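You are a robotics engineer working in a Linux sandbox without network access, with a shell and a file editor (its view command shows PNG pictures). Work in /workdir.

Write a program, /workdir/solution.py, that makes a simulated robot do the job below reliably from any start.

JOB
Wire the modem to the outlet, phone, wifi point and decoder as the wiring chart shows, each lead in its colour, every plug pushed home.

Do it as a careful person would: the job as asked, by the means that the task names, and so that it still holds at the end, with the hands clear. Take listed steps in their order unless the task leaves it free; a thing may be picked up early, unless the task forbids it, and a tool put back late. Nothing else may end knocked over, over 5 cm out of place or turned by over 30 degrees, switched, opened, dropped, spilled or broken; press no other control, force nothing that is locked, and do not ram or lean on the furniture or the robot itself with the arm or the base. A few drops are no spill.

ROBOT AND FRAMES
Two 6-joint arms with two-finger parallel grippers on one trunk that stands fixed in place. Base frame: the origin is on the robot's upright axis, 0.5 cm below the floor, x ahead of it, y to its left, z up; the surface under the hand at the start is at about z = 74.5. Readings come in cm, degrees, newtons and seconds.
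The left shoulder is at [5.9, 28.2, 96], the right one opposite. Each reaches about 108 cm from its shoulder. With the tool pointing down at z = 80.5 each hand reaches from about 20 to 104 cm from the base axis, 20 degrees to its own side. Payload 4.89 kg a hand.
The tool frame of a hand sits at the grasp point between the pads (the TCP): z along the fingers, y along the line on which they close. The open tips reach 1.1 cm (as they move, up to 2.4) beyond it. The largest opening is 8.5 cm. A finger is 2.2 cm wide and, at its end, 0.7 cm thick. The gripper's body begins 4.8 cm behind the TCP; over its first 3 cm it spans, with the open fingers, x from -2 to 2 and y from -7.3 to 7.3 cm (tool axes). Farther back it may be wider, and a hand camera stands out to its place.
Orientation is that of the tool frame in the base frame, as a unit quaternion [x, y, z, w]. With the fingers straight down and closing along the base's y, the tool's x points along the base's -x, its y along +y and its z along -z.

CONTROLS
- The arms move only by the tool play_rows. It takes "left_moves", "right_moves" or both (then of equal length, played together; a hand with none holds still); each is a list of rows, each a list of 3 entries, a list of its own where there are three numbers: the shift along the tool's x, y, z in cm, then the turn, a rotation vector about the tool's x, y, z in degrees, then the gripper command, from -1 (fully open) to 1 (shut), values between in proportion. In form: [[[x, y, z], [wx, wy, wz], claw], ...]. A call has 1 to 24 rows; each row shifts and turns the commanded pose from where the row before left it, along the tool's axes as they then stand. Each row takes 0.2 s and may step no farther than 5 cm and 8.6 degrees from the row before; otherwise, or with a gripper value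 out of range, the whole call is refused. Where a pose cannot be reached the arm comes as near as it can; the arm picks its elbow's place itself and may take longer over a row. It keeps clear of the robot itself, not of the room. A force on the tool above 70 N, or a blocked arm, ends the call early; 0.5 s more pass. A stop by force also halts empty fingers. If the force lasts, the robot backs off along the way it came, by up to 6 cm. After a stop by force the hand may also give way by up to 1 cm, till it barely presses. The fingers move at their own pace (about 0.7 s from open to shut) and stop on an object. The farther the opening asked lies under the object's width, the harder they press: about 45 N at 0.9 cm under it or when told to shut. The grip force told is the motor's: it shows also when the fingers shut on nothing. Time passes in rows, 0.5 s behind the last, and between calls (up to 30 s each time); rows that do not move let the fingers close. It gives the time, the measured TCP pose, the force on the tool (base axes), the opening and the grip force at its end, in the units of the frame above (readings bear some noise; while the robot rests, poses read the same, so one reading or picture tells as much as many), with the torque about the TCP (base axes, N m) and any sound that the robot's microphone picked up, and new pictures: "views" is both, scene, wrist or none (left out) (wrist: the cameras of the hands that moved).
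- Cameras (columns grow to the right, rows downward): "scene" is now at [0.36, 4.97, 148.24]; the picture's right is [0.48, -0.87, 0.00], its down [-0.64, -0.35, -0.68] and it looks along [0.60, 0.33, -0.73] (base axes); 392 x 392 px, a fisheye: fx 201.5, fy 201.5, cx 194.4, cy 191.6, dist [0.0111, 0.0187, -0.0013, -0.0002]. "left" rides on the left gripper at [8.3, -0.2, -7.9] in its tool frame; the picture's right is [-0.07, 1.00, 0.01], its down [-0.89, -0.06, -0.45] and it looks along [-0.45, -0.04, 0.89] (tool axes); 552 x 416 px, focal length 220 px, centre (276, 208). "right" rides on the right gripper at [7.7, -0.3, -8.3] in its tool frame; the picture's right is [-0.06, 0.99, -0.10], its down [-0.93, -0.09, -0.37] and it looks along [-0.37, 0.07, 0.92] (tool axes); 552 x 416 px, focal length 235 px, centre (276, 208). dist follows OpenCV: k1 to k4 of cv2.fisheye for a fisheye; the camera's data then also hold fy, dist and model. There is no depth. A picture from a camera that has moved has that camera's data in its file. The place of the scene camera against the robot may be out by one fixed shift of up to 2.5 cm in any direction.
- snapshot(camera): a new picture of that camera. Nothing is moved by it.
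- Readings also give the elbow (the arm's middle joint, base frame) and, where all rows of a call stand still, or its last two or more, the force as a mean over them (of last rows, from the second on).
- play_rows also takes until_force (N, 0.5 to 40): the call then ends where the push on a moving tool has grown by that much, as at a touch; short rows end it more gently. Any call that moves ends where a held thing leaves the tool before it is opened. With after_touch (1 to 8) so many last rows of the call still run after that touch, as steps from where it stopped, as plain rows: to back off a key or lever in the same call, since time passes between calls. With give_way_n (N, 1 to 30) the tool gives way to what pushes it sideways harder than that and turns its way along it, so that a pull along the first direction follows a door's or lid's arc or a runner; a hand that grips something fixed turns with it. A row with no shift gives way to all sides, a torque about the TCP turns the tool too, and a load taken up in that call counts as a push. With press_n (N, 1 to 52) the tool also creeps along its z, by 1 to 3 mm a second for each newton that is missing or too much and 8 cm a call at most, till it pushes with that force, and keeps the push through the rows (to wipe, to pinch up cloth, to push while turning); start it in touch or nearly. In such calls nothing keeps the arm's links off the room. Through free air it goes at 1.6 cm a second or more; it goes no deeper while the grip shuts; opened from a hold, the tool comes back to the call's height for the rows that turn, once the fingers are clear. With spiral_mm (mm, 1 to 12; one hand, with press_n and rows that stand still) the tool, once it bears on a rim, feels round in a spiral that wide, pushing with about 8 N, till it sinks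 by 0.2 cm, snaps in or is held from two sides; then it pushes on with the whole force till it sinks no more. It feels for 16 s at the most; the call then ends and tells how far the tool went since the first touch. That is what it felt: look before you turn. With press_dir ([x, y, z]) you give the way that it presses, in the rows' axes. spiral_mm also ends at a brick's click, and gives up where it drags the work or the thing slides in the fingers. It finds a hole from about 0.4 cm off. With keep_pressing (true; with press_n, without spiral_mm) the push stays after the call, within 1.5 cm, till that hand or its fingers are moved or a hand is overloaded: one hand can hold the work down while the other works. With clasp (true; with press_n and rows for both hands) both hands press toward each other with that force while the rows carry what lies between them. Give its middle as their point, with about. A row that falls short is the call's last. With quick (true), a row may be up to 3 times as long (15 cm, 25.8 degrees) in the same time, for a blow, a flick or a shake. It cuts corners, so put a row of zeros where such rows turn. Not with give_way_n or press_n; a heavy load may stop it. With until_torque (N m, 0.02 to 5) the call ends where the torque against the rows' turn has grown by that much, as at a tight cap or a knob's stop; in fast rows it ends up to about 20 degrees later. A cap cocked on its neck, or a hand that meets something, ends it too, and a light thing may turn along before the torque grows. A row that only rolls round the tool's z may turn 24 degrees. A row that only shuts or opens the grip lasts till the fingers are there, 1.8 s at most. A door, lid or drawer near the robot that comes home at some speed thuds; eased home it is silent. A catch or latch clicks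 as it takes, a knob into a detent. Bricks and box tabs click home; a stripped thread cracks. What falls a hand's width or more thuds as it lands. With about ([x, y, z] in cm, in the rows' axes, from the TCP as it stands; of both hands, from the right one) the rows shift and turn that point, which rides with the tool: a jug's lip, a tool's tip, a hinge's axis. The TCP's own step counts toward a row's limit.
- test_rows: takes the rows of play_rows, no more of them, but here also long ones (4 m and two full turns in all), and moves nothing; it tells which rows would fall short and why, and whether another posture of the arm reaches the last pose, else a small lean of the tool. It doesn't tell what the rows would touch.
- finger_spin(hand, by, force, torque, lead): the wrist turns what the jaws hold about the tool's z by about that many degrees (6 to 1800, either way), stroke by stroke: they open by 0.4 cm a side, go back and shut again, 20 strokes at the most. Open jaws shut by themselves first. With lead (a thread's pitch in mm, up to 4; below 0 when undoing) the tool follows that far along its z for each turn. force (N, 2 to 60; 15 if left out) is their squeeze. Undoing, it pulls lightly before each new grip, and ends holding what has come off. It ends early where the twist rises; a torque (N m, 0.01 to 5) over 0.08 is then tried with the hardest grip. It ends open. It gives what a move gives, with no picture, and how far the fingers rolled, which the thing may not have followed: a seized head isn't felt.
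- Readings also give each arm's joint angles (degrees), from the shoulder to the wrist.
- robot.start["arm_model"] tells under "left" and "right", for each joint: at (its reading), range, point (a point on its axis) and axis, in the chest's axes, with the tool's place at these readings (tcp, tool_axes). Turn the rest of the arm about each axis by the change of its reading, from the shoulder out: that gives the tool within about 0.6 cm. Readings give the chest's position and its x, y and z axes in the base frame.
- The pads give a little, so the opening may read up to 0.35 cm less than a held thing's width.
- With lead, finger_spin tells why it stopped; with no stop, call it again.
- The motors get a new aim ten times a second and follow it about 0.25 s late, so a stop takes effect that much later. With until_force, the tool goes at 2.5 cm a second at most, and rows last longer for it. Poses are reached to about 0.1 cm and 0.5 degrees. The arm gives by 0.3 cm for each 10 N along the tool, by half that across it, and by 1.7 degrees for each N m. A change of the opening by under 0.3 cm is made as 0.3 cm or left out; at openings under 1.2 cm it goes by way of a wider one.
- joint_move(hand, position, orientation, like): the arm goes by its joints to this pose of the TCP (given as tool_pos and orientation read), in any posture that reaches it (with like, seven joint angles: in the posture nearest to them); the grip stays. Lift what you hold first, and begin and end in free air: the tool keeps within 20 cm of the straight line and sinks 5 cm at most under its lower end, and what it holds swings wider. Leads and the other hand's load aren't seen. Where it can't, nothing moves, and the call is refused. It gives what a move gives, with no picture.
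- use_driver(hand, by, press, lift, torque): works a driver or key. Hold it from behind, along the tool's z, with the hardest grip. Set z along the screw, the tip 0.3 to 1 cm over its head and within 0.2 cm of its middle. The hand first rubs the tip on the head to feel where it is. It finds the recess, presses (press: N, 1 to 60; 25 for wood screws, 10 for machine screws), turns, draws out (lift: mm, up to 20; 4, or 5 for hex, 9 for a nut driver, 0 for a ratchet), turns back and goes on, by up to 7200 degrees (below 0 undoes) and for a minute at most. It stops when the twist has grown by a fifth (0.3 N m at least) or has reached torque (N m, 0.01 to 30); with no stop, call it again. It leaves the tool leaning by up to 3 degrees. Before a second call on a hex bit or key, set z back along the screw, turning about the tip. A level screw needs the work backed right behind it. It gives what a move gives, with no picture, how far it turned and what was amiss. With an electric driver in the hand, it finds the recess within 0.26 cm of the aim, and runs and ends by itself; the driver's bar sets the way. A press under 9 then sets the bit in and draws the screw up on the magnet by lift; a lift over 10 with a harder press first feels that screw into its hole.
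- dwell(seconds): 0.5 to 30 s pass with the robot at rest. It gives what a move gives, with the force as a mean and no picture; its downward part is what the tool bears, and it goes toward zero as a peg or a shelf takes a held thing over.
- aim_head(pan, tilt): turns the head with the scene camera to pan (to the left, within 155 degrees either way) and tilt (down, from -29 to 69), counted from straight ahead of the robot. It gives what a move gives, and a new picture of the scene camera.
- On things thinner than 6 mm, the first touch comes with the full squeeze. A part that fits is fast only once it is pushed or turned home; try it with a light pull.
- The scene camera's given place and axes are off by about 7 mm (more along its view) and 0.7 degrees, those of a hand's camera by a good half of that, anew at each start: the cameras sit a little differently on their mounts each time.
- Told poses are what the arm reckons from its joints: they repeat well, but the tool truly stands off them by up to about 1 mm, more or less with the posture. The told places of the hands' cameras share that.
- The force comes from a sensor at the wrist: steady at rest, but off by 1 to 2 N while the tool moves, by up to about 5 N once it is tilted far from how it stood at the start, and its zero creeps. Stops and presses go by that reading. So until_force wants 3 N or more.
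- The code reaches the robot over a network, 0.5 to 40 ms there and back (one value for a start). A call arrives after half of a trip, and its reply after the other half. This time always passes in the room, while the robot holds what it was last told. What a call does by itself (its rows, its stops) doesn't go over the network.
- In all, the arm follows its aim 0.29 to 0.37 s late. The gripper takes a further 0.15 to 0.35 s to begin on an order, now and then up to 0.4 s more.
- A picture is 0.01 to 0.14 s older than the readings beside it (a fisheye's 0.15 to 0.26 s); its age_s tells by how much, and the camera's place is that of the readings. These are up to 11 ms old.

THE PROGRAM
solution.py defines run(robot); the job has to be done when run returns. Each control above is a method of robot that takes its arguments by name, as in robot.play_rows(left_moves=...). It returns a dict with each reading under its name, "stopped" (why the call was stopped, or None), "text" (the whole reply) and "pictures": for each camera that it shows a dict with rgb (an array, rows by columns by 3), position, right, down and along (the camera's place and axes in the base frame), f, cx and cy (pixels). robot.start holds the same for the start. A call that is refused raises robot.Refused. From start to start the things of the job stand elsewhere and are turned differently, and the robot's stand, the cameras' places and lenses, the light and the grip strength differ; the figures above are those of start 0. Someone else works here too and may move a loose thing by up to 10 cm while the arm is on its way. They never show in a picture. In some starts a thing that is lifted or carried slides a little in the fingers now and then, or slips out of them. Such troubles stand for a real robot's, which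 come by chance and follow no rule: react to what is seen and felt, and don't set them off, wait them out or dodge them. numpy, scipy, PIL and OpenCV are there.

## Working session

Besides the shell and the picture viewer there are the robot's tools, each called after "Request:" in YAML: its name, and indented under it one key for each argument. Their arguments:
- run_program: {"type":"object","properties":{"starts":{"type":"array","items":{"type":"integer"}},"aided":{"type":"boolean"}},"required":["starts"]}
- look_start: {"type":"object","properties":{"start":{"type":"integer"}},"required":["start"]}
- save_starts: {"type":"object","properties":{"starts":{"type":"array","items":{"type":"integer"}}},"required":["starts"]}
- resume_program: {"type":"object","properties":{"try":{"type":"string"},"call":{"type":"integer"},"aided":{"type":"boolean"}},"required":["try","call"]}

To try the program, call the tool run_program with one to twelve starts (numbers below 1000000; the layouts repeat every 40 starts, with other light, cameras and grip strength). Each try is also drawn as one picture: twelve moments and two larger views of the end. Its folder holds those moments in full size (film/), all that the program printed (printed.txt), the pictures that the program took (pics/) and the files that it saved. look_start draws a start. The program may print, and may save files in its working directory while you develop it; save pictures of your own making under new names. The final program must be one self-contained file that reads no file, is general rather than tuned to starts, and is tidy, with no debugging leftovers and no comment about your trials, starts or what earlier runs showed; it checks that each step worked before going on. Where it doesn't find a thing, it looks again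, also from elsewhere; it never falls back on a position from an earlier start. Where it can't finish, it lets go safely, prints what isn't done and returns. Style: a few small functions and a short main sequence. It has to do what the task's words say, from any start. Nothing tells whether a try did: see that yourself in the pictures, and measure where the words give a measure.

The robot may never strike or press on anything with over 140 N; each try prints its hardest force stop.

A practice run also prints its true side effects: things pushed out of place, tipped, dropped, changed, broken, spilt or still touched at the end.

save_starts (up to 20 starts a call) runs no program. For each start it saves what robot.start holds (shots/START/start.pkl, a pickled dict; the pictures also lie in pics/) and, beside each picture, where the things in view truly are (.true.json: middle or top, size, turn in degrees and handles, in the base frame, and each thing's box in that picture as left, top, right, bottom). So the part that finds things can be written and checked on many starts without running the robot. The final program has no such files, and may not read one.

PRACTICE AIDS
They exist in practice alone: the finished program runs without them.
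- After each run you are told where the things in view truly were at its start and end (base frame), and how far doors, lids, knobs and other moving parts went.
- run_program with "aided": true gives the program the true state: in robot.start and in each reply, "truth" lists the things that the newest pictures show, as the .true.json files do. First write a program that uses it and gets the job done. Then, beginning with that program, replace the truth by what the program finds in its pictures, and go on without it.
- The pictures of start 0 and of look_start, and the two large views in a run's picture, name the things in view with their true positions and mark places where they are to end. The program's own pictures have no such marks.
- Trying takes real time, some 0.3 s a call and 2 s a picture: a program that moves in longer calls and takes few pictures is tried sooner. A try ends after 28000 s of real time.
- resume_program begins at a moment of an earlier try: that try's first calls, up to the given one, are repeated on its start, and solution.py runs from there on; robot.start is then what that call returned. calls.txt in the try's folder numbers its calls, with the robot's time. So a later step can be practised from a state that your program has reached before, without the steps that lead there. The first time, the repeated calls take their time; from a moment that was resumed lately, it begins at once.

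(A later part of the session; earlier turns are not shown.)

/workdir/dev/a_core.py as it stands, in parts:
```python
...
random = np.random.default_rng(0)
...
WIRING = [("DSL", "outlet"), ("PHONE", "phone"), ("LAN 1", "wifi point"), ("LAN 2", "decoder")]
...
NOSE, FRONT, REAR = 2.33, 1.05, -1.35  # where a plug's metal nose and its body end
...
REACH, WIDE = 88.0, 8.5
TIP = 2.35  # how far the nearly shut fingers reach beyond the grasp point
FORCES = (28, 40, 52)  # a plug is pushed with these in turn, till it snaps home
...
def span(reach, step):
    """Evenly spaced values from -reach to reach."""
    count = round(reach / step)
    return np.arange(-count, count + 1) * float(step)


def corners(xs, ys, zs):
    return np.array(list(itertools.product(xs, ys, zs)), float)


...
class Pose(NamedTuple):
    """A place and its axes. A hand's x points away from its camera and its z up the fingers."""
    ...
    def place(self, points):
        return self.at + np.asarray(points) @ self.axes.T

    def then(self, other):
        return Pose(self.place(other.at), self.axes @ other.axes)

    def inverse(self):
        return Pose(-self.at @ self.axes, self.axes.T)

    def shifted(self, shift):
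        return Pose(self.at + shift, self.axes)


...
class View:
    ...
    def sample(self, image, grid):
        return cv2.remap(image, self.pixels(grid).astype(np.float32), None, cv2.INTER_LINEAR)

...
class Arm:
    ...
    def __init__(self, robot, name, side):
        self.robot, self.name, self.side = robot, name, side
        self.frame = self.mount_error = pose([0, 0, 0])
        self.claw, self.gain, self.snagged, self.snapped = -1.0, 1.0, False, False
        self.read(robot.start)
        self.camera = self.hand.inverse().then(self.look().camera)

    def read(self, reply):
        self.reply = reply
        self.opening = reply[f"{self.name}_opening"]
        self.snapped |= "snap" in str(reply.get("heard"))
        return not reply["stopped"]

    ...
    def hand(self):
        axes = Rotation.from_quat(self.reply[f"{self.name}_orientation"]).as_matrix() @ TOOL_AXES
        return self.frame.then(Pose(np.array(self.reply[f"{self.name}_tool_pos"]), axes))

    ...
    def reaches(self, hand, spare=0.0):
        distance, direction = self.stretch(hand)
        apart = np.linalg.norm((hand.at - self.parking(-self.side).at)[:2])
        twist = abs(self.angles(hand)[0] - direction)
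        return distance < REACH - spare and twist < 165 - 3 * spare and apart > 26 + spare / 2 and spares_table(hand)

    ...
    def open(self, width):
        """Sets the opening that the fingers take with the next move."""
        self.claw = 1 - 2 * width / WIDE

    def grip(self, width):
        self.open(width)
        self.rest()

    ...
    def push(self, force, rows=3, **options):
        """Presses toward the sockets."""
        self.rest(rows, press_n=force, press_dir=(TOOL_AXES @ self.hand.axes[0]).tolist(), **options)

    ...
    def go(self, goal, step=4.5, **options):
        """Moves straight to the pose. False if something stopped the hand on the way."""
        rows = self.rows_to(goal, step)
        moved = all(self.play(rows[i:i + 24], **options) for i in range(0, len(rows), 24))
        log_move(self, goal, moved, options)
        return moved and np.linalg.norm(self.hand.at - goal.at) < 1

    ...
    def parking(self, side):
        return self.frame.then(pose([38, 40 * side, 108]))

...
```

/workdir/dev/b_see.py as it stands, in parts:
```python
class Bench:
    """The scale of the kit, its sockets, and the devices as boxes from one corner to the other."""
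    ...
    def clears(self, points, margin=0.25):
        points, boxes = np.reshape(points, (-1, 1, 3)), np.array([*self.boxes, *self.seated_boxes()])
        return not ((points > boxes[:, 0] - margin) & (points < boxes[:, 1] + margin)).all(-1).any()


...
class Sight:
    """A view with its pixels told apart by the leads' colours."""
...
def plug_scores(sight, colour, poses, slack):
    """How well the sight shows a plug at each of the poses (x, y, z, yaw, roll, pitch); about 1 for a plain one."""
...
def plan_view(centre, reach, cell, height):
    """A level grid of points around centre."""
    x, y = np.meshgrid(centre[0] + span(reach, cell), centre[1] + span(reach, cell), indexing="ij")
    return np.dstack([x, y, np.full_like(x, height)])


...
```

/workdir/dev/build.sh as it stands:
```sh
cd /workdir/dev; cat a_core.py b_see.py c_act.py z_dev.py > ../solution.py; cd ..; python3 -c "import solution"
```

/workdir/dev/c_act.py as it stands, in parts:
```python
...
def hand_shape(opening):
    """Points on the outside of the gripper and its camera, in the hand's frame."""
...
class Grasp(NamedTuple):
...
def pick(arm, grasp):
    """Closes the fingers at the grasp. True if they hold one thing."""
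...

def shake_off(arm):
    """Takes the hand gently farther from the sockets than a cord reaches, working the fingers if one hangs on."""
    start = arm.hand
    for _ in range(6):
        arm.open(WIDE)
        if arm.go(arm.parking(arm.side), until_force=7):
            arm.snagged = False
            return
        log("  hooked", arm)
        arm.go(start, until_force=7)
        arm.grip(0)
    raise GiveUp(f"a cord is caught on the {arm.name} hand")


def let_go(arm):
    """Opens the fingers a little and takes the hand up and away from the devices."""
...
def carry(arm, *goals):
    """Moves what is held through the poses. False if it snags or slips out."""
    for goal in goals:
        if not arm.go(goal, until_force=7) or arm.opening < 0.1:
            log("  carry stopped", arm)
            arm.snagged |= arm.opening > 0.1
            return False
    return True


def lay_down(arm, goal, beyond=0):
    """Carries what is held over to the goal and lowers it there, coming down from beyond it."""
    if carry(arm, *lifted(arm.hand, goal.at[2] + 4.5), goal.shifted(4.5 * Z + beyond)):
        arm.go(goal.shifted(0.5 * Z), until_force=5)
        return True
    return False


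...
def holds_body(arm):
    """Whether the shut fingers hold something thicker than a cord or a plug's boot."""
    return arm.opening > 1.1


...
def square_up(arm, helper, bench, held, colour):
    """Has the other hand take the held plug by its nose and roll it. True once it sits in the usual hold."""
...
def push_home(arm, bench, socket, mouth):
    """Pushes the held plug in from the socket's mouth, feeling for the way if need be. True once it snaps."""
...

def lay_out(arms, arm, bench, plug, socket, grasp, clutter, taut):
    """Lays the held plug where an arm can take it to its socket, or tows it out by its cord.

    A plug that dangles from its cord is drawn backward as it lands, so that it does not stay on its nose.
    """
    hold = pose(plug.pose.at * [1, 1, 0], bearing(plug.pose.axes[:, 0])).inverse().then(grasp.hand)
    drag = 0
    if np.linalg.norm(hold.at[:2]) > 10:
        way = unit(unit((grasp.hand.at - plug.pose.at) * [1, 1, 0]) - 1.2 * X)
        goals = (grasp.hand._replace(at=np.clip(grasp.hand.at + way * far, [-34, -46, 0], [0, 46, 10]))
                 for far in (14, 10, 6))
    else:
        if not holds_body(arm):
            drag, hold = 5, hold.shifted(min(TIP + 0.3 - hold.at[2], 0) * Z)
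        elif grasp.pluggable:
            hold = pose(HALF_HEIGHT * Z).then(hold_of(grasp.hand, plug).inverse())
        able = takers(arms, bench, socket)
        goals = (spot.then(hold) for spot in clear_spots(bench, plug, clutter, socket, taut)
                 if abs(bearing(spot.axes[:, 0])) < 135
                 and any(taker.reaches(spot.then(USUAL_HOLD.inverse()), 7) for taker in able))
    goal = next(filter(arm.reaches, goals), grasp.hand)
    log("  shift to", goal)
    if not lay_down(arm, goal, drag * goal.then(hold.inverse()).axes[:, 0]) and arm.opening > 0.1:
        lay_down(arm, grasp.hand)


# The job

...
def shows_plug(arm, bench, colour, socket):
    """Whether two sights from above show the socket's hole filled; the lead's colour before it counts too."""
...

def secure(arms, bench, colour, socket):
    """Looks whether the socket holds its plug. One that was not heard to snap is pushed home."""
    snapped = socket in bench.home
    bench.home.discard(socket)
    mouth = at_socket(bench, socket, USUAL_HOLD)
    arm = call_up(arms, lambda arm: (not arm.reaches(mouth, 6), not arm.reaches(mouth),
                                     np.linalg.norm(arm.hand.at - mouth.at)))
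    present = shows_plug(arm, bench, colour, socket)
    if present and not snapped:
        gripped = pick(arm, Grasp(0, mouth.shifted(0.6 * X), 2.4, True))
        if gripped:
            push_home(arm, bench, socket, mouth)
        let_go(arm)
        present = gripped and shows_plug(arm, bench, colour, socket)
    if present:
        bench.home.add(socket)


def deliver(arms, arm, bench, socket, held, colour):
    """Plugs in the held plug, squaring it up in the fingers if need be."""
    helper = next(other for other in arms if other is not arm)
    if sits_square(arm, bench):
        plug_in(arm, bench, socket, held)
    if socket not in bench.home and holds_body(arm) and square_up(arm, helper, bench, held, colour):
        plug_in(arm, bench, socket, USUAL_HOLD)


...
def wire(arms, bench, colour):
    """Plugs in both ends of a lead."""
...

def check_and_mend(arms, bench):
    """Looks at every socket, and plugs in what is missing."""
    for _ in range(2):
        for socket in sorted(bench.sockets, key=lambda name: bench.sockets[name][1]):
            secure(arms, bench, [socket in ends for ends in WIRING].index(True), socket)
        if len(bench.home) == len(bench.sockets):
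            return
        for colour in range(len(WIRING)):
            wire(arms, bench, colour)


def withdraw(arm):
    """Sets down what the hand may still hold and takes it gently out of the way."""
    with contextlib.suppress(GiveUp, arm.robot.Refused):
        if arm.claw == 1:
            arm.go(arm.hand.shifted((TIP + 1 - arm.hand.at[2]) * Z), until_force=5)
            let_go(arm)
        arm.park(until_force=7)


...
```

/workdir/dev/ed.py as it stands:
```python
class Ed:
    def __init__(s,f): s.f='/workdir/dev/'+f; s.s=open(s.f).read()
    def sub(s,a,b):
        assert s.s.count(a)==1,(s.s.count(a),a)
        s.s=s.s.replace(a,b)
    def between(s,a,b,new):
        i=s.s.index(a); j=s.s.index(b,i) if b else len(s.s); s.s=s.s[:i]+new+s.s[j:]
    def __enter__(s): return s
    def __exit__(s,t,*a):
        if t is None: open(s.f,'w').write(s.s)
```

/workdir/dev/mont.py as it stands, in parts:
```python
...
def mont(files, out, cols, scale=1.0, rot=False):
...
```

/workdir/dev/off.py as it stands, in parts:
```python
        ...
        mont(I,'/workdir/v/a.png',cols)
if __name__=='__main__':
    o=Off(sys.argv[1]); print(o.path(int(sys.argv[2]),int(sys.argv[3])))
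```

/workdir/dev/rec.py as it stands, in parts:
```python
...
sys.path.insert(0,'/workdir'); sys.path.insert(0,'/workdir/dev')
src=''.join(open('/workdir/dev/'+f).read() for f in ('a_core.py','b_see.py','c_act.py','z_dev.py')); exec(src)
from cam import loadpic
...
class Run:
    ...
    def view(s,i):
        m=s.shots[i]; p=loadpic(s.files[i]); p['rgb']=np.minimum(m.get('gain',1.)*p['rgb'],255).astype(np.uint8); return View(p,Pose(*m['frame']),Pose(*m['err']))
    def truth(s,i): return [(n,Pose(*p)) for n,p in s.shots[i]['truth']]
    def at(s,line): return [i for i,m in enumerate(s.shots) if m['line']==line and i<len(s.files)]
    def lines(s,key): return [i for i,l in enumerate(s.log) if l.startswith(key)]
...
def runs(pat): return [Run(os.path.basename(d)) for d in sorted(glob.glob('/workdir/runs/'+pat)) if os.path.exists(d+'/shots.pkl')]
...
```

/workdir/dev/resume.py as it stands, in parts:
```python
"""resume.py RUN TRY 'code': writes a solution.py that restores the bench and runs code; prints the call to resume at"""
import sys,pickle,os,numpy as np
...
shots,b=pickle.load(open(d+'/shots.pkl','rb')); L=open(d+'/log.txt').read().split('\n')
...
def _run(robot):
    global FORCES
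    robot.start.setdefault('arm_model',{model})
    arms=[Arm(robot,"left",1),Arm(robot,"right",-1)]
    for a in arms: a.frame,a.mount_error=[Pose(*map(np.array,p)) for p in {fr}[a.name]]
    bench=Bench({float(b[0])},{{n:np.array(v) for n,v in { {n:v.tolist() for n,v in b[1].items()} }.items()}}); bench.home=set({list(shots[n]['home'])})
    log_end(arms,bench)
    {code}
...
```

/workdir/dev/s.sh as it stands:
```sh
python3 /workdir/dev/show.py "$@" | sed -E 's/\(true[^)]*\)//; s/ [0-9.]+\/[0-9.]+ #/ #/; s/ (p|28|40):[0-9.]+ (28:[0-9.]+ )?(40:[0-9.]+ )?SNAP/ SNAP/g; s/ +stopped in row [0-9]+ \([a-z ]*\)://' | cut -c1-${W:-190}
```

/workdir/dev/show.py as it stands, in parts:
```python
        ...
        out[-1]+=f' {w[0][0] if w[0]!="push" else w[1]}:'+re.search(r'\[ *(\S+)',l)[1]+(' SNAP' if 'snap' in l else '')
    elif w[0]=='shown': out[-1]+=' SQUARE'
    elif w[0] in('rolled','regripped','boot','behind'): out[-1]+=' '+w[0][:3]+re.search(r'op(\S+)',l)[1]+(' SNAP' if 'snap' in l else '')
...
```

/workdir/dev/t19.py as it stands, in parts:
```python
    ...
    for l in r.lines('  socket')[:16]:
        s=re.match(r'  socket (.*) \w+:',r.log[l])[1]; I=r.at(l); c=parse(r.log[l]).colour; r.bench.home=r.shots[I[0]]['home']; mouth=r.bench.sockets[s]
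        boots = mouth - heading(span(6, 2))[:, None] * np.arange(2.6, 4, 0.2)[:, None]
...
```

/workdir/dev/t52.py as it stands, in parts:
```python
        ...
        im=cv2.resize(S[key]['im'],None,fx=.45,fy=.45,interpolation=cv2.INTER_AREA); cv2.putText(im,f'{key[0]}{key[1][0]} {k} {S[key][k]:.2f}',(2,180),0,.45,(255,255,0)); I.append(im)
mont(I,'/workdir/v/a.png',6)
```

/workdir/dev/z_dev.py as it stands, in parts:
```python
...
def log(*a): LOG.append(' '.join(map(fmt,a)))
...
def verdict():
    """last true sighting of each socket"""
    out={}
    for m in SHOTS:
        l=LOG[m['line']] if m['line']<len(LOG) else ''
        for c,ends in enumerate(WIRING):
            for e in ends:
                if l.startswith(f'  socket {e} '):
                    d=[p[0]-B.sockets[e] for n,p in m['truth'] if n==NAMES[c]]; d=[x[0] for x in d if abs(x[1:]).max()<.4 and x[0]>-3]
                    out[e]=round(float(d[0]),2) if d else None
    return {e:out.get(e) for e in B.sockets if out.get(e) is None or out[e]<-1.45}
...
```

```bash
cd /workdir/dev && python3 -c "
from rec import *
r=Run('042_start1035'); S=r.bench.sockets; T=r.lines('TRY'); out={}
for m in r.shots:
    if 'PHONE' in m['home'] and m['arm']=='left':
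        d=[p[0]-S['PHONE'] for n,p in m['truth'] if n=='green']; d=[x for x in d if abs(x[1:]).max()<.8 and x[0]>-3]
        if d: out[sum(t<m['line'] for t in T)-1]=round(float(-d[0][0]-FRONT*r.bench.scale),2)
print(out)
for l in r.log[T[7]:T[8]]:
    if 'survey' not in l: print(l[:200])
n=0
for f in sorted(glob.glob('/workdir/runs/0[234]*/log.txt')):
    L=open(f).read(); n+=1
    if 'stopped -' in L or 'hooked' in L: print(f.split('/')[3],L.count('TRY'),len(re.findall('carry stopped.*force on',L)),L.count('hooked'),end=' | ')
print(n)
"
```

```text
{8: -0.02, 11: 0.07, 12: 0.07, 13: 0.07, 15: 0.07, 16: 0.07, 17: 0.07, 19: 0.19, 20: 0.19, 21: 0.19, 23: 0.19, 27: 0.19, 28: 0.19, 29: 0.19, 30: 0.19, 31: 0.19, 32: 0.19, 33: 0.19, 34: 0.19, 35: 0.19, 36: 0.17, 37: 0.17, 38: 0.19, 40: 0.29, 42: 0.29, 43: 0.29, 44: 0.29, 45: 0.29, 46: 0.29, 47: 0.29, 48: 0.29, 50: 0.37, 51: 0.39, 52: 0.39, 53: 0.39, 54: 0.37}
TRY PHONE right 486.70
  close right green:1.18@-43.35,-2.42,0.68/-126,0,-0(true -43.49,-2.39,0.78/53,0,5) green:1.25@-43.41,-2.45,0.96/-128,-14,6(true -43.49,-2.39,0.78/53,0,5) False
  covered 0.00
  grasp 0.10 0.10 -42.68,-1.48,2.70/-126,0,15 2.80 True 0
  picture 7
  gripped -42.65,-1.43,2.70/-126,0,15 F[-1  0  1] op1.43  
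  in hand 0.65,0.00,-2.28/-0,0,-15 0.72,0.03,-2.11/180,-0,21
  pushed [0.02 0.04 0.02] -3.55,2.06,5.52/0,0,15 F[-15  -3   1] op1.43  
  spiral [ 0.64  0.03 -0.24] -2.93,2.05,5.26/0,0,14 F[-2 -1  0] op1.43  stopped in row 3 (right hand): it sank and bears again, or is held from two sides; the com
  push 28 [ 0.92  0.04 -0.18] -2.65,2.06,5.32/0,0,13 F[-24  -4   5] op1.43  
  push 40 [ 1.32  0.05 -0.15] -2.25,2.07,5.35/0,0,13 F[-36  -5   6] op1.43 snap 
020_start42 13 0 0 | 020_start43 12 3 0 | 020_start46 19 0 0 | 020_start49 11 1 0 | 021_start52 18 2 0 | 021_start53 17 7 0 | 021_start62 14 0 0 | 022_start65 29 4 0 | 022_start68 12 1 0 | 022_start86 22 0 0 | 025_start119 15 3 0 | 025_start122 67 17 2 | 026_start123 12 3 0 | 026_start124 13 2 0 | 026_start126 17 1 0 | 026_start128 12 0 0 | 026_start131 11 2 0 | 026_start132 27 0 0 | 028_start132 19 1 0 | 032_start135 18 2 0 | 032_start136 11 2 0 | 032_start140 16 4 0 | 032_start145 24 3 0 | 042_start1003 7 6 6 | 042_start1017 11 0 0 | 042_start1030 12 5 0 | 042_start1035 55 43 0 | 042_start1072 10 0 0 | 042_start1077 15 5 1 | 91
```

```bash
cd /workdir/dev && cat > t54.py <<'EOF'
"""gap of seated plugs by sight"""
from rec import *
from multiprocessing import Pool
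cv2.setNumThreads(1)
def job(name):
    r=Run(name); out=[]
    if not r.bench: return out
    for l in r.lines('  socket '):
        e=re.match(r'  socket (.*) \w+:',r.log[l])[1]; c=[e in w for w in WIRING].index(True); I=r.at(l)[-2:]
        if len(I)<2: continue
        r.bench.home=r.shots[I[0]]['home']; S=[Sight(r.view(i),r.bench) for i in I]; m=r.bench.sockets[e]; k=r.bench.scale
        d=[p.at-m for i in I for n,p in r.truth(i) if n==NAMES[c]]; d=[-x[0]-FRONT*k for x in d if abs(x[1:]).max()<.8 and x[0]>-3]
        if not d: continue
        G=corners(np.arange(-.5,1.3,.05),span(.15,.05),[0]); P=np.hstack([m-FRONT*k*X+G*[-1,1,1],0*G])
        sc=np.array([plug_scores(s,c,P,0.02) for s in S])
        crop=np.hstack([s.view.sample(s.view.rgb,plan_view(m-1.5*X,3,.05,m[2]+.55)[::-1,::-1][:,30:-30])[...,::-1] for s in S])
        out.append((name,e,d[0],G[sc.mean(0).argmax(),0],G[sc[0].argmax(),0],G[sc[1].argmax(),0],sc.mean(0).max(),crop))
    return out
if __name__=='__main__':
    N=[f.split('/')[3] for f in sorted(glob.glob('/workdir/runs/0*/shots.pkl')) if f.split('/')[3][:3] in('026','032','035','042')]
    R=sum(Pool(2).map(job,N,1),[]); pickle.dump(R,open('/tmp/gap.pkl','wb'))
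    for e in sum(WIRING,()):
        A=np.array([x[2:7] for x in R if x[1]==e]); print(e,len(A),*[np.percentile(A[:,j]-A[:,0],[0,5,50,95,100]) for j in(1,2,3)],np.percentile(A[:,1],[50,90,100]))
    print([x[:7] for x in R if x[2]>.17])
    I=[]
    for x in sorted(R,key=lambda x:-x[3])[:40]:
        im=x[7].copy(); cv2.putText(im,f'{x[0][9:]} {x[2]:.2f} {x[3]:.2f}',(1,9),0,.35,(255,0,255)); I.append(im)
    mont(I,'/workdir/v/a.png',10)
EOF
time python3 t54.py | sed 's/np.float[0-9]*//g; s/\(\.[0-9][0-9]\)[0-9]*/\1/g'
```

```text
DSL 38 [-0.2  -0.17 -0.06  0.09  0.29] [-0.16 -0.15 -0.    0.54  0.6 ] [-0.25 -0.18 -0.08  0.09  0.68] [-0.   0.1  0.4]
outlet 37 [-0.23 -0.19 -0.08  0.58  0.71] [-0.23 -0.2  -0.04  0.61  0.71] [-0.23 -0.21 -0.09  0.48  0.66] [-0.05  0.52  0.7 ]
PHONE 38 [-0.12 -0.1   0.02  0.14  0.23] [-0.12 -0.09  0.02  0.17  0.23] [-0.16 -0.11  0.03  0.15  0.23] [0.05 0.1  0.35]
phone 36 [-0.19 -0.16 -0.04  0.11  0.14] [-0.19 -0.14 -0.06  0.08  0.14] [-0.19 -0.15 -0.02  0.13  0.16] [-0.    0.1   0.15]
LAN 1 38 [-0.11 -0.07  0.04  0.15  0.22] [-0.16 -0.06  0.03  0.15  0.22] [-0.13 -0.11  0.04  0.17  0.22] [0.05 0.15 0.15]
wifi point 38 [-0.06 -0.03  0.02  0.13  0.16] [-0.06 -0.05  0.01  0.15  0.17] [-0.06 -0.04  0.02  0.17  0.21] [0.05 0.12 0.25]
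LAN 2 38 [-0.19 -0.11  0.02  0.62  0.7 ] [-0.14 -0.08  0.04  0.58  0.7 ] [-0.19 -0.16 -0.01  0.67  0.75] [0.05 0.6  0.65]
decoder 38 [-0.12 -0.07  0.05  0.16  0.24] [-0.12 -0.09  0.    0.14  0.15] [-0.12 -0.07  0.07  0.25  0.42] [0.05 0.15 0.25]
[('032_start137', 'wifi point', (0.17), (0.24), (0.19), (0.34), (1.03)), ('042_start1035', 'PHONE', (0.24), (0.19), (0.19), (0.14), (0.84)), ('042_start1035', 'PHONE', (0.44), (0.34), (0.39), (0.34), (1.02))]
real	0m52.501s
user	1m37.594s
sys	0m3.648s
```

View /workdir/v/a.png

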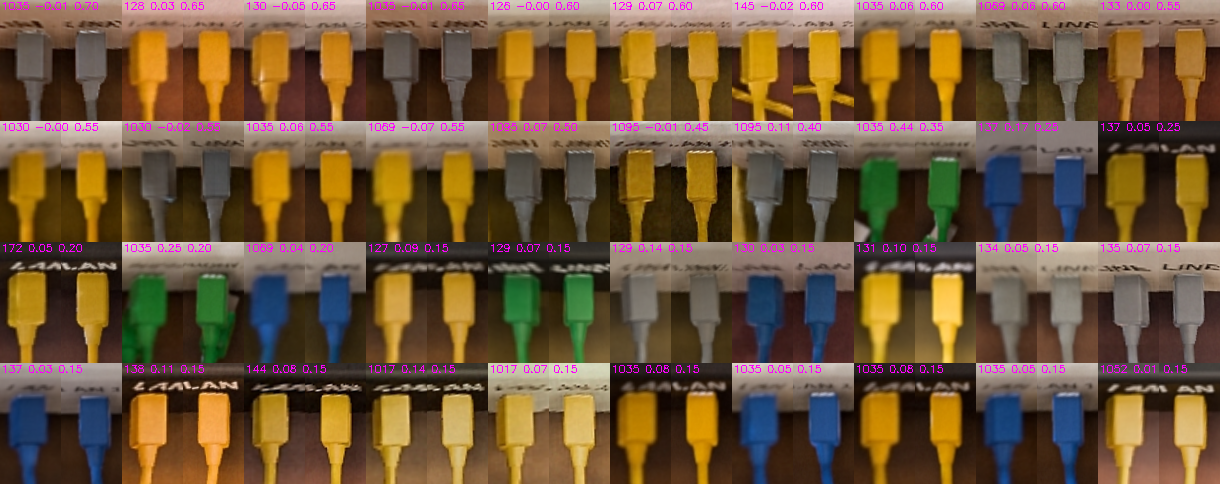

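```bash
cd /workdir/dev && python3 - <<'EOF'
from ed import Ed
with Ed('a_core.py') as e:
    e.sub('''        self.claw, self.gain, self.snagged, self.snapped = -1.0, 1.0, False, False
''','''        self.claw, self.gain = -1.0, 1.0
        self.snapped = False  # a plug was heard to snap home
        self.snagged = False  # a cord may hang on the hand
        self.tugged = False  # a cord has been pulled taut since the plugs were last checked
''')
with Ed('c_act.py') as e:
    e.sub('''def shake_off(arm):
    """Takes the hand gently farther from the sockets than a cord reaches, working the fingers if one hangs on."""
    start = arm.hand
    for _ in range(6):
        arm.open(WIDE)
        if arm.go(arm.parking(arm.side), until_force=7):
            arm.snagged = False
            return
        log("  hooked", arm)
        arm.go(start, until_force=7)
        arm.grip(0)
''','''def lowered(hand):
    return hand.shifted((TIP + 1 - hand.at[2]) * Z)


def shake_off(arm):
    """Takes the hand gently farther from the sockets than a cord reaches. One that hangs on is lowered again."""
    start, arm.tugged = arm.hand, True
    for width in (2.4, WIDE) * 3:
        arm.open(width)
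        if arm.go(arm.parking(arm.side), until_force=7):
            arm.snagged = False
            return
        log("  hooked", arm)
        for goal, opening in ((start, 0), (lowered(start), 2.4), (lowered(start).shifted(11 * Z), 2.4)):
            arm.go(goal, until_force=7)
            arm.grip(opening)
''')
    e.sub('''    """Moves what is held through the poses. False if it snags or slips out."""
    for goal in goals:
        if not arm.go(goal, until_force=7) or arm.opening < 0.1:
            log("  carry stopped", arm)
            arm.snagged |= arm.opening > 0.1
            return False
''','''    """Moves what is held through the poses. False if it slips out, or if it snags and is eased back."""
    for goal in goals:
        start = arm.hand
        if not arm.go(goal, until_force=7) or arm.opening < 0.1:
            log("  carry stopped", arm)
            if arm.opening > 0.1:
                arm.snagged = True
                arm.go(start, until_force=7)
                log("  eased", np.linalg.norm(arm.hand.at - start.at))
            return False
''')
    e.sub('''        lay_down(arm, grasp.hand)


# The job''','''        put_back(arm, bench, grasp)


# The job''')
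    e.sub('''def lay_out(arms,''','''def put_back(arm, bench, grasp):
    """Lays down what will not come away. A cord goes to one side, since the wanted strand may lie under it."""
    swing = abs(grasp.hand.at[0]) * np.array([0.15, random.choice([-0.35, 0.35]), 0])
    aside = grasp.hand.shifted(swing)
    free = not holds_body(arm) and arm.reaches(aside) and bench.clears(aside.place(hand_shape(2.4)))
    carry(arm, grasp.hand.shifted(1.5 * Z), (aside if free else grasp.hand).shifted(0.5 * Z))


def lay_out(arms,''')
    e.sub('''def secure(arms, bench, colour, socket):
    """Looks whether the socket holds its plug. One that was not heard to snap is pushed home."""''','''def secure(arms, bench, colour, socket, tugged=False):
    """Looks whether the socket holds its plug. One that was not heard to snap, or was tugged at, is pushed home."""''')
    e.sub('''    if present and not snapped:
        gripped = pick(arm, Grasp(0, mouth.shifted(0.6 * X), 2.4, True))
        if gripped:
            push_home(arm, bench, socket, mouth)
        let_go(arm)
        present = gripped and shows_plug(arm, bench, colour, socket)
''','''    if present and (tugged or not snapped):
        gripped = pick(arm, Grasp(0, mouth.shifted(0.6 * X), 2.4, True))
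        if gripped and snapped:
            arm.push(FORCES[1], 4, keep_pressing=True)
            log("  again", arm.hand.at - mouth.at, arm)
            arm.push(1)
        elif gripped:
            push_home(arm, bench, socket, mouth)
        let_go(arm)
        present = (gripped or snapped) and shows_plug(arm, bench, colour, socket)
''')
    e.sub('''    if socket not in bench.home and holds_body(arm) and square_up(arm, helper, bench, held, colour):
''','''    askew = socket not in bench.home and holds_body(arm) and not arm.snagged
    if askew and square_up(arm, helper, bench, held, colour):
''')
    e.sub('''    for _ in range(2):
        for socket in sorted(bench.sockets, key=lambda name: bench.sockets[name][1]):
            secure(arms, bench, [socket in ends for ends in WIRING].index(True), socket)
        if len(bench.home) == len(bench.sockets):
            return
        for colour in range(len(WIRING)):
            wire(arms, bench, colour)
''','''    for _ in range(2):
        if all_home(arms, bench):
            return
        for colour in range(len(WIRING)):
            wire(arms, bench, colour)
    all_home(arms, bench)
''')
    e.sub('''def check_and_mend(arms, bench):
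    """Looks at every socket, and plugs in what is missing."""
''','''def all_home(arms, bench):
    """Goes over the sockets. True if each holds its plug."""
    tugged = any(arm.tugged for arm in arms)
    for arm in arms:
        arm.tugged = False
    for socket in sorted(bench.sockets, key=lambda name: bench.sockets[name][1]):
        secure(arms, bench, [socket in ends for ends in WIRING].index(True), socket, tugged)
    return len(bench.home) == len(bench.sockets)


def check_and_mend(arms, bench):
    """Checks every socket, plugs in what is missing and checks again."""
''')
    e.sub('''            arm.go(arm.hand.shifted((TIP + 1 - arm.hand.at[2]) * Z), until_force=5)
''','''            arm.go(lowered(arm.hand), until_force=5)
''')
with Ed('resume.py') as e:
    e.sub("    bench=Bench(","    for a in arms: a.gain=np.array({ {m['arm']:np.asarray(m.get('gain',1.)).tolist() for m in shots} }[a.name])\n    bench=Bench(")
with Ed('z_dev.py') as e:
    e.sub("out[e]=round(float(d[0]),2) if d else None","out[e]=round(float(d[0]),2) if d else out.get(e) if last.get(e)==m['line'] else None; last[e]=m['line']")
    e.sub("    out={}\n","    out={}; last={}\n")
EOF
tail -12 ../runs/042_start1003/calls.txt | tr '\n' ';'; python3 resume.py 042_start1035 53 "wire(arms,bench,1); arms[0].tugged=True; check_and_mend(arms,bench); [withdraw(a) for a in arms]"
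```

```text
222 502.7 s play_rows;223 504.3 s play_rows;224 505.3 s play_rows;225 506.1 s play_rows;226 507.9 s play_rows;227 509.0 s play_rows;228 509.8 s play_rows;229 511.6 s play_rows;230 516.0 s play_rows;231 517.6 s play_rows;232 522.5 s play_rows;233 540.8 s play_rows;call 1901
```

Request:
resume_program:
  try: "042_start1035"
  call: 1901
  aided: true

```text
start 1035: the program ran to its end; ended at 5382 s after 193 calls; force stops 0; side effects: none; picture: runs/043_start1035/film.png
truly, at the start (base frame, cm): grey lead middle [76.8, -26.3, 75.2]; grey plug middle [69.0, -13.7, 75.5], turned 30.0 degrees; grey plug middle [73.6, -12.1, 75.5], turned 29.0 degrees; green lead middle [68.3, 8.6, 75.2]; green plug middle [56.2, -0.2, 75.5], turned 142.0 degrees; green plug middle [69.0, -7.9, 75.5], turned -179.0 degrees; blue lead middle [49.7, -24.4, 75.4]; blue plug middle [56.3, -14.7, 75.5], turned -65.0 degrees; blue plug middle [57.8, -11.3, 75.6], turned -55.0 degrees; yellow lead middle [76.6, 8.0, 75.3]; yellow plug middle [78.7, -6.6, 75.5], turned -163.0 degrees; yellow plug middle [83.3, -5.0, 75.5], turned -163.0 degrees
truly, at the end (base frame, cm): grey lead middle [74.8, 9.5, 76.3]; grey plug middle [88.9, 21.9, 78.3], turned -98.0 degrees; green lead middle [73.9, 1.5, 77.1]; green plug middle [87.0, 8.0, 78.3], turned 82.0 degrees; blue lead middle [70.2, -31.3, 76.4]; blue plug middle [83.7, -15.2, 78.2], turned -98.0 degrees; blue plug middle [78.7, -49.3, 78.3], turned -98.0 degrees; yellow lead middle [70.1, -25.8, 76.9]; yellow plug middle [80.9, -34.5, 78.3], turned -98.0 degrees; yellow plug middle [83.1, -19.2, 78.3], turned -98.0 degrees
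truly - tries 2
```

```bash
cd /workdir/dev && grep -E "again|gripped|blocked|hooked" ../runs/043_start1035/log.txt | cut -c1-150; cat > gaps.py <<'EOF'
"""true gap of each seated plug over time"""
from rec import *
for r in runs(sys.argv[1]+'*'):
    out=[]
    for c,ends in enumerate(WIRING):
        for e in ends:
            seq=[]
            for m in r.shots:
                if e in m['home']:
                    F=Pose(*next(q for q in r.shots[::-1] if q['arm']==('left' if r.bench.sockets[e][1]>0 else 'right'))['frame']).then(Pose(*m['frame']).inverse())
                    d=[F.place(p[0])-r.bench.sockets[e] for n,p in m['truth'] if n==NAMES[c]]; d=[x for x in d if abs(x[1:]).max()<.8 and x[0]>-3]
                    if d:
                        g=round(float(-d[0][0]-FRONT*r.bench.scale),2)
                        if not seq or abs(seq[-1]-g)>.06: seq.append(g)
            out.append('>'.join(map(str,seq[-4:])) or '?')
    print(r.name,*out)
EOF
python3 gaps.py 043; python3 resume.py 042_start1035 8 "wire(arms,bench,1); [withdraw(a) for a in arms]"
```

```text
  gripped -8.41,4.81,2.62/-31,-0,5 F[0 0 1] op0.65  
  gripped -28.29,25.82,2.78/112,0,15 F[0 0 1] op1.43  
  gripped -2.87,-36.51,5.52/0,0,15 F[-2  0  1] op1.43  
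  again [0.77 0.04 0.  ] -2.73,-36.49,5.54/0,0,13 F[-37   0   7] op1.43  
  gripped -2.83,-21.46,5.61/-0,-0,15 F[-1  0  1] op1.43  
  again [0.76 0.03 0.06] -2.69,-21.47,5.60/-0,0,13 F[-36  -1   7] op1.43  
  gripped -2.97,-6.04,5.57/-0,0,15 F[-1  0  1] op1.5  
  again [0.73 0.06 0.1 ] -2.77,-6.00,5.60/-0,0,13 F[-34  -4   7] op1.43  
  gripped -2.91,-2.02,5.50/0,-1,15 F[-1  0  1] op1.43  
  again [0.76 0.08 0.02] -2.74,-1.94,5.52/0,-1,13 F[-37  -7   9] op1.43  
  gripped -2.88,2.05,5.53/-0,-0,15 F[-1 -2  1] op1.43  
  again [1.07 0.08 0.03] -2.43,2.10,5.53/-0,-1,14 F[-33  -6   7] op1.43  
  gripped -2.90,6.07,5.47/-0,0,15 F[-1 -1  1] op1.43  
  again [ 0.71  0.07 -0.  ] -2.79,6.13,5.50/0,-0,14 F[-38  -8   5] op1.43  
  gripped -3.01,21.53,5.53/0,-0,15 F[ 1 -1  1] op1.43  
  again [ 0.75 -0.04  0.06] -2.82,21.50,5.57/0,0,13 F[-34   2   8] op1.43  
  gripped -3.07,35.46,5.52/-0,-0,15 F[1 0 0] op1.43  
  again [0.77 0.01 0.  ] -2.94,35.51,5.52/0,-0,13 F[-37   3   6] op1.43  
043_start1035 -0.04>0.06 -0.01 0.39>-0.02 0.01 0.05 0.04 0.06 0.08
call 243
```

Request:
resume_program:
  try: "042_start1035"
  call: 243
  aided: true

```text
start 1035: the program ran to its end; ended at 996 s after 142 calls; force stops 0; side effects: none; picture: runs/044_start1035/film.png
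truly, at the start (base frame, cm): grey lead middle [76.8, -26.3, 75.2]; grey plug middle [69.0, -13.7, 75.5], turned 30.0 degrees; grey plug middle [73.6, -12.1, 75.5], turned 29.0 degrees; green lead middle [68.3, 8.6, 75.2]; green plug middle [56.2, -0.2, 75.5], turned 142.0 degrees; green plug middle [69.0, -7.9, 75.5], turned -179.0 degrees; blue lead middle [49.7, -24.4, 75.4]; blue plug middle [56.3, -14.7, 75.5], turned -65.0 degrees; blue plug middle [57.8, -11.3, 75.6], turned -55.0 degrees; yellow lead middle [76.6, 8.0, 75.3]; yellow plug middle [78.7, -6.6, 75.5], turned -163.0 degrees; yellow plug middle [83.3, -5.0, 75.5], turned -163.0 degrees
truly, at the end (base frame, cm): grey lead middle [74.7, 9.4, 76.5]; grey plug middle [88.9, 21.9, 78.3], turned -97.0 degrees; grey plug middle [84.8, -7.2, 78.3], turned -99.0 degrees; green lead middle [78.9, 3.1, 77.6]; green plug middle [84.2, -11.2, 78.3], turned 80.0 degrees; green plug middle [87.0, 8.0, 78.3], turned -98.0 degrees; blue lead middle [49.4, -24.7, 75.3]; blue plug middle [56.4, -14.8, 75.5], turned -65.0 degrees; blue plug middle [57.6, -11.9, 75.6], turned -55.0 degrees; yellow lead middle [54.2, 11.5, 75.1]; yellow plug middle [53.3, -6.6, 75.5], turned 168.0 degrees
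truly DSL PHONE LAN 1 LAN 2 outlet phone decoder wifi point tries 7
```

```bash
cd /workdir && W=260 sh dev/s.sh 044_start1035; cd dev; python3 resume.py 042_start1003 6 "wire(arms,bench,2); wire(arms,bench,3); check_and_mend(arms,bench); [withdraw(a) for a in arms]"
```

```text
0 s2 phone l 0.51@-4.0,1.7,1.4/7,-28,-42(FALSE)
1 s0 draw r cord #0 op0.44 shift -14.1,21.2,2.6/-72,0,5 !carry stopped -16.5,12.4,7.0/99,-1,5 F[ 2 -2 -1] op0.4 the force on the tool c !eased 0.2
2 s1 phone r 1.05@-3.3,-2.9,0.7/-38 body #1 op1.43 shift -11.2,20.1,3.0/78,0,8
3 s1 phone l 1.09@-6.5,10.6,1.5/46,-36,-36 cov1.57 cord #2 op0.37 shift -19.6,24.8,2.6/142,0,5
4 s1 phone r 1.04@-22.7,25.1,1.2/172,-23,-4 cov0.16 body #3 op1.36 shift -17.7,11.6,2.6/-128,0,20
5 s2 phone l 0.76@-17.6,15.7,1.4/-12,-4,-7 cov0.08 cord #4 op0.37 shift -17.1,28.0,2.6/-142,0,5
6 s1 phone l 1.18@-18.0,22.6,1.2/-142,19,10 body-slide #5 op1.84 !slid 0.6 0.7,0.0,-2.2/0,0,-6 0.8,0.1,-1.8/157,6,28 SQUARE rol0.75 reg1.5 SNAP
call 194
```

Request:
resume_program:
  try: "042_start1003"
  call: 194
  aided: true

```text
start 1003: the program ran to its end; ended at 1144 s after 293 calls; force stops 0; side effects: none; picture: runs/045_start1003/film.png
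truly, at the start (base frame, cm): grey lead middle [66.8, -18.7, 74.2]; grey plug middle [63.3, -5.4, 74.5], turned 13.0 degrees; grey plug middle [66.9, -3.6, 74.5], turned 21.0 degrees; green lead middle [48.8, 22.6, 74.2]; green plug middle [54.1, 8.0, 74.5], turned -150.0 degrees; green plug middle [60.6, 14.2, 74.5], turned -143.0 degrees; blue lead middle [50.5, -14.2, 74.2]; blue plug middle [49.8, 1.0, 74.5], turned -7.0 degrees; blue plug middle [59.6, -1.9, 74.5], turned -28.0 degrees; yellow lead middle [63.6, 15.6, 74.6]; yellow plug middle [58.2, 2.4, 74.7], turned 173.0 degrees; yellow plug middle [63.5, 0.9, 74.5], turned -168.0 degrees
truly, at the end (base frame, cm): grey lead middle [63.1, 17.9, 75.3]; grey plug middle [75.8, 31.5, 77.2], turned -93.0 degrees; grey plug middle [74.4, 1.9, 77.2], turned -93.0 degrees; green lead middle [61.1, 7.3, 75.3]; green plug middle [74.2, -2.0, 77.2], turned -93.0 degrees; green plug middle [75.2, 17.5, 77.2], turned -93.0 degrees; blue lead middle [67.0, -22.2, 75.0]; blue plug middle [72.0, -40.4, 77.2], turned -93.0 degrees; yellow lead middle [59.6, -15.6, 75.5]; yellow plug middle [72.9, -25.4, 77.2], turned -93.0 degrees
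truly - tries 7
```

```bash
cd /workdir && sed -i "s/    elif w\[0\]=='shown'/    elif w[0]=='carry': out[-1]+=' !stop '+r1(w[2]).split('\/')[0]+re.search(r'\\\\[.*?\\\\] op\\\\S+',l)[0]+('' if 'force on' in l else ' slip')\n    elif w[0]=='again': out[-1]+=' ag'+re.search(r'\\\\[ *(\\\\S+)',l)[1]\n    elif w[0]=='shown'/" dev/show.py; W=400 sh dev/s.sh 045_start1003; cd dev; python3 gaps.py 045
```

```text
0 s3 wifi point r 1.21@-16.1,14.1,0.7/84 body #0 op1.4 !stop -14.2,-3.5,7.2[3 2 0] op1.4 !eased 0.1 shift -27.9,13.6,2.8/128,0,30
1 s1 wifi point r 1.21@-29.1,15.0,0.7/131 body #1 op1.4 SNAP
2 s1 LAN 1 r 1.03@-23.4,7.4,0.7/121 cov0.82 cord #2 op0.4 shift -26.4,-14.5,2.6/117,0,5
3 s1 LAN 1 r 1.19@-32.8,-4.8,0.7/132 body #3 op1.4 HELD 0.6,0.0,-2.3/0,0,-15 true 0.5,0.0,-2.2/-179,0,17 SNAP
4 s2 LAN 2 l 1.19@-35.5,-2.9,0.7/-77 body #4 op1.4 SNAP
5 s2 decoder l 1.26@-42.4,-3.9,0.7/-149 body #5 op1.4 shift -36.1,-10.9,2.7/-112,0,15
6 s1 decoder r 1.34@-36.5,-12.1,0.7/-123 body #6 op1.4 SNAP op1.4 ag0.8 op1.4 ag0.77 op1.4 ag0.77 op1.4 ag0.71 op1.4 ag0.8 op1.4 ag0.76 op1.4 ag0.73 op1.4 ag0.64
045_start1003 0.03 0.05 0.01>0.11>0.01 0.05 -0.01 0.09 -0.02 0.05
```

```bash
cd /workdir/dev; python3 resume.py 042_start1003 6 "log('TRY x right 0'); log('  st',arms[1]); shake_off(arms[1]); log('  end',arms[1])"
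```

```text
call 194
```

Request:
resume_program:
  try: "042_start1003"
  call: 220
  aided: true

```text
start 1003: the program ran to its end; ended at 534 s after 10 calls; force stops 0; side effects: none; picture: runs/046_start1003/film.png
truly, at the start (base frame, cm): grey lead middle [66.8, -18.7, 74.2]; grey plug middle [63.3, -5.4, 74.5], turned 13.0 degrees; grey plug middle [66.9, -3.6, 74.5], turned 21.0 degrees; green lead middle [48.8, 22.6, 74.2]; green plug middle [54.1, 8.0, 74.5], turned -150.0 degrees; green plug middle [60.6, 14.2, 74.5], turned -143.0 degrees; blue lead middle [50.5, -14.2, 74.2]; blue plug middle [49.8, 1.0, 74.5], turned -7.0 degrees; blue plug middle [59.6, -1.9, 74.5], turned -28.0 degrees; yellow lead middle [63.6, 15.6, 74.6]; yellow plug middle [58.2, 2.4, 74.7], turned 173.0 degrees; yellow plug middle [63.5, 0.9, 74.5], turned -168.0 degrees
truly, at the end (base frame, cm): grey lead middle [63.0, 18.0, 75.4]; grey plug middle [75.8, 31.5, 77.2], turned -92.0 degrees; grey plug middle [74.4, 2.0, 77.3], turned -95.0 degrees; green lead middle [63.6, 2.3, 76.0]; green plug middle [74.1, -2.1, 77.3], turned -91.0 degrees; green plug middle [75.2, 17.5, 77.2], turned -92.0 degrees; blue lead middle [48.6, -10.1, 74.2]; blue plug middle [44.3, 7.1, 74.5], turned 17.0 degrees; blue plug middle [64.9, -5.1, 74.5], turned -60.0 degrees; yellow lead middle [39.8, 9.5, 74.2]; yellow plug middle [33.2, -3.9, 74.5], turned 167.0 degrees; yellow plug middle [39.8, -4.7, 74.5], turned -170.0 degrees
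truly DSL PHONE LAN 1 LAN 2 outlet phone decoder wifi point tries 1
```

```bash
cd /workdir; cut -c1-160 runs/046_start1003/log.txt; sh dev/build.sh
```

```text
TRY x right 0
  st -13.19,-5.03,13.11/53,-1,16 F[ 7  6 -6] op0.0  
  hooked -13.34,-5.13,13.09/53,-0,16 F[ 5  5 -5] op2.4  stopped in row 1 (right hand): the force on the tool changed by as much as was asked; the 
  end -35.17,-37.97,33.99/3,0,0 F[ 0 -1  0] op8.52  
```

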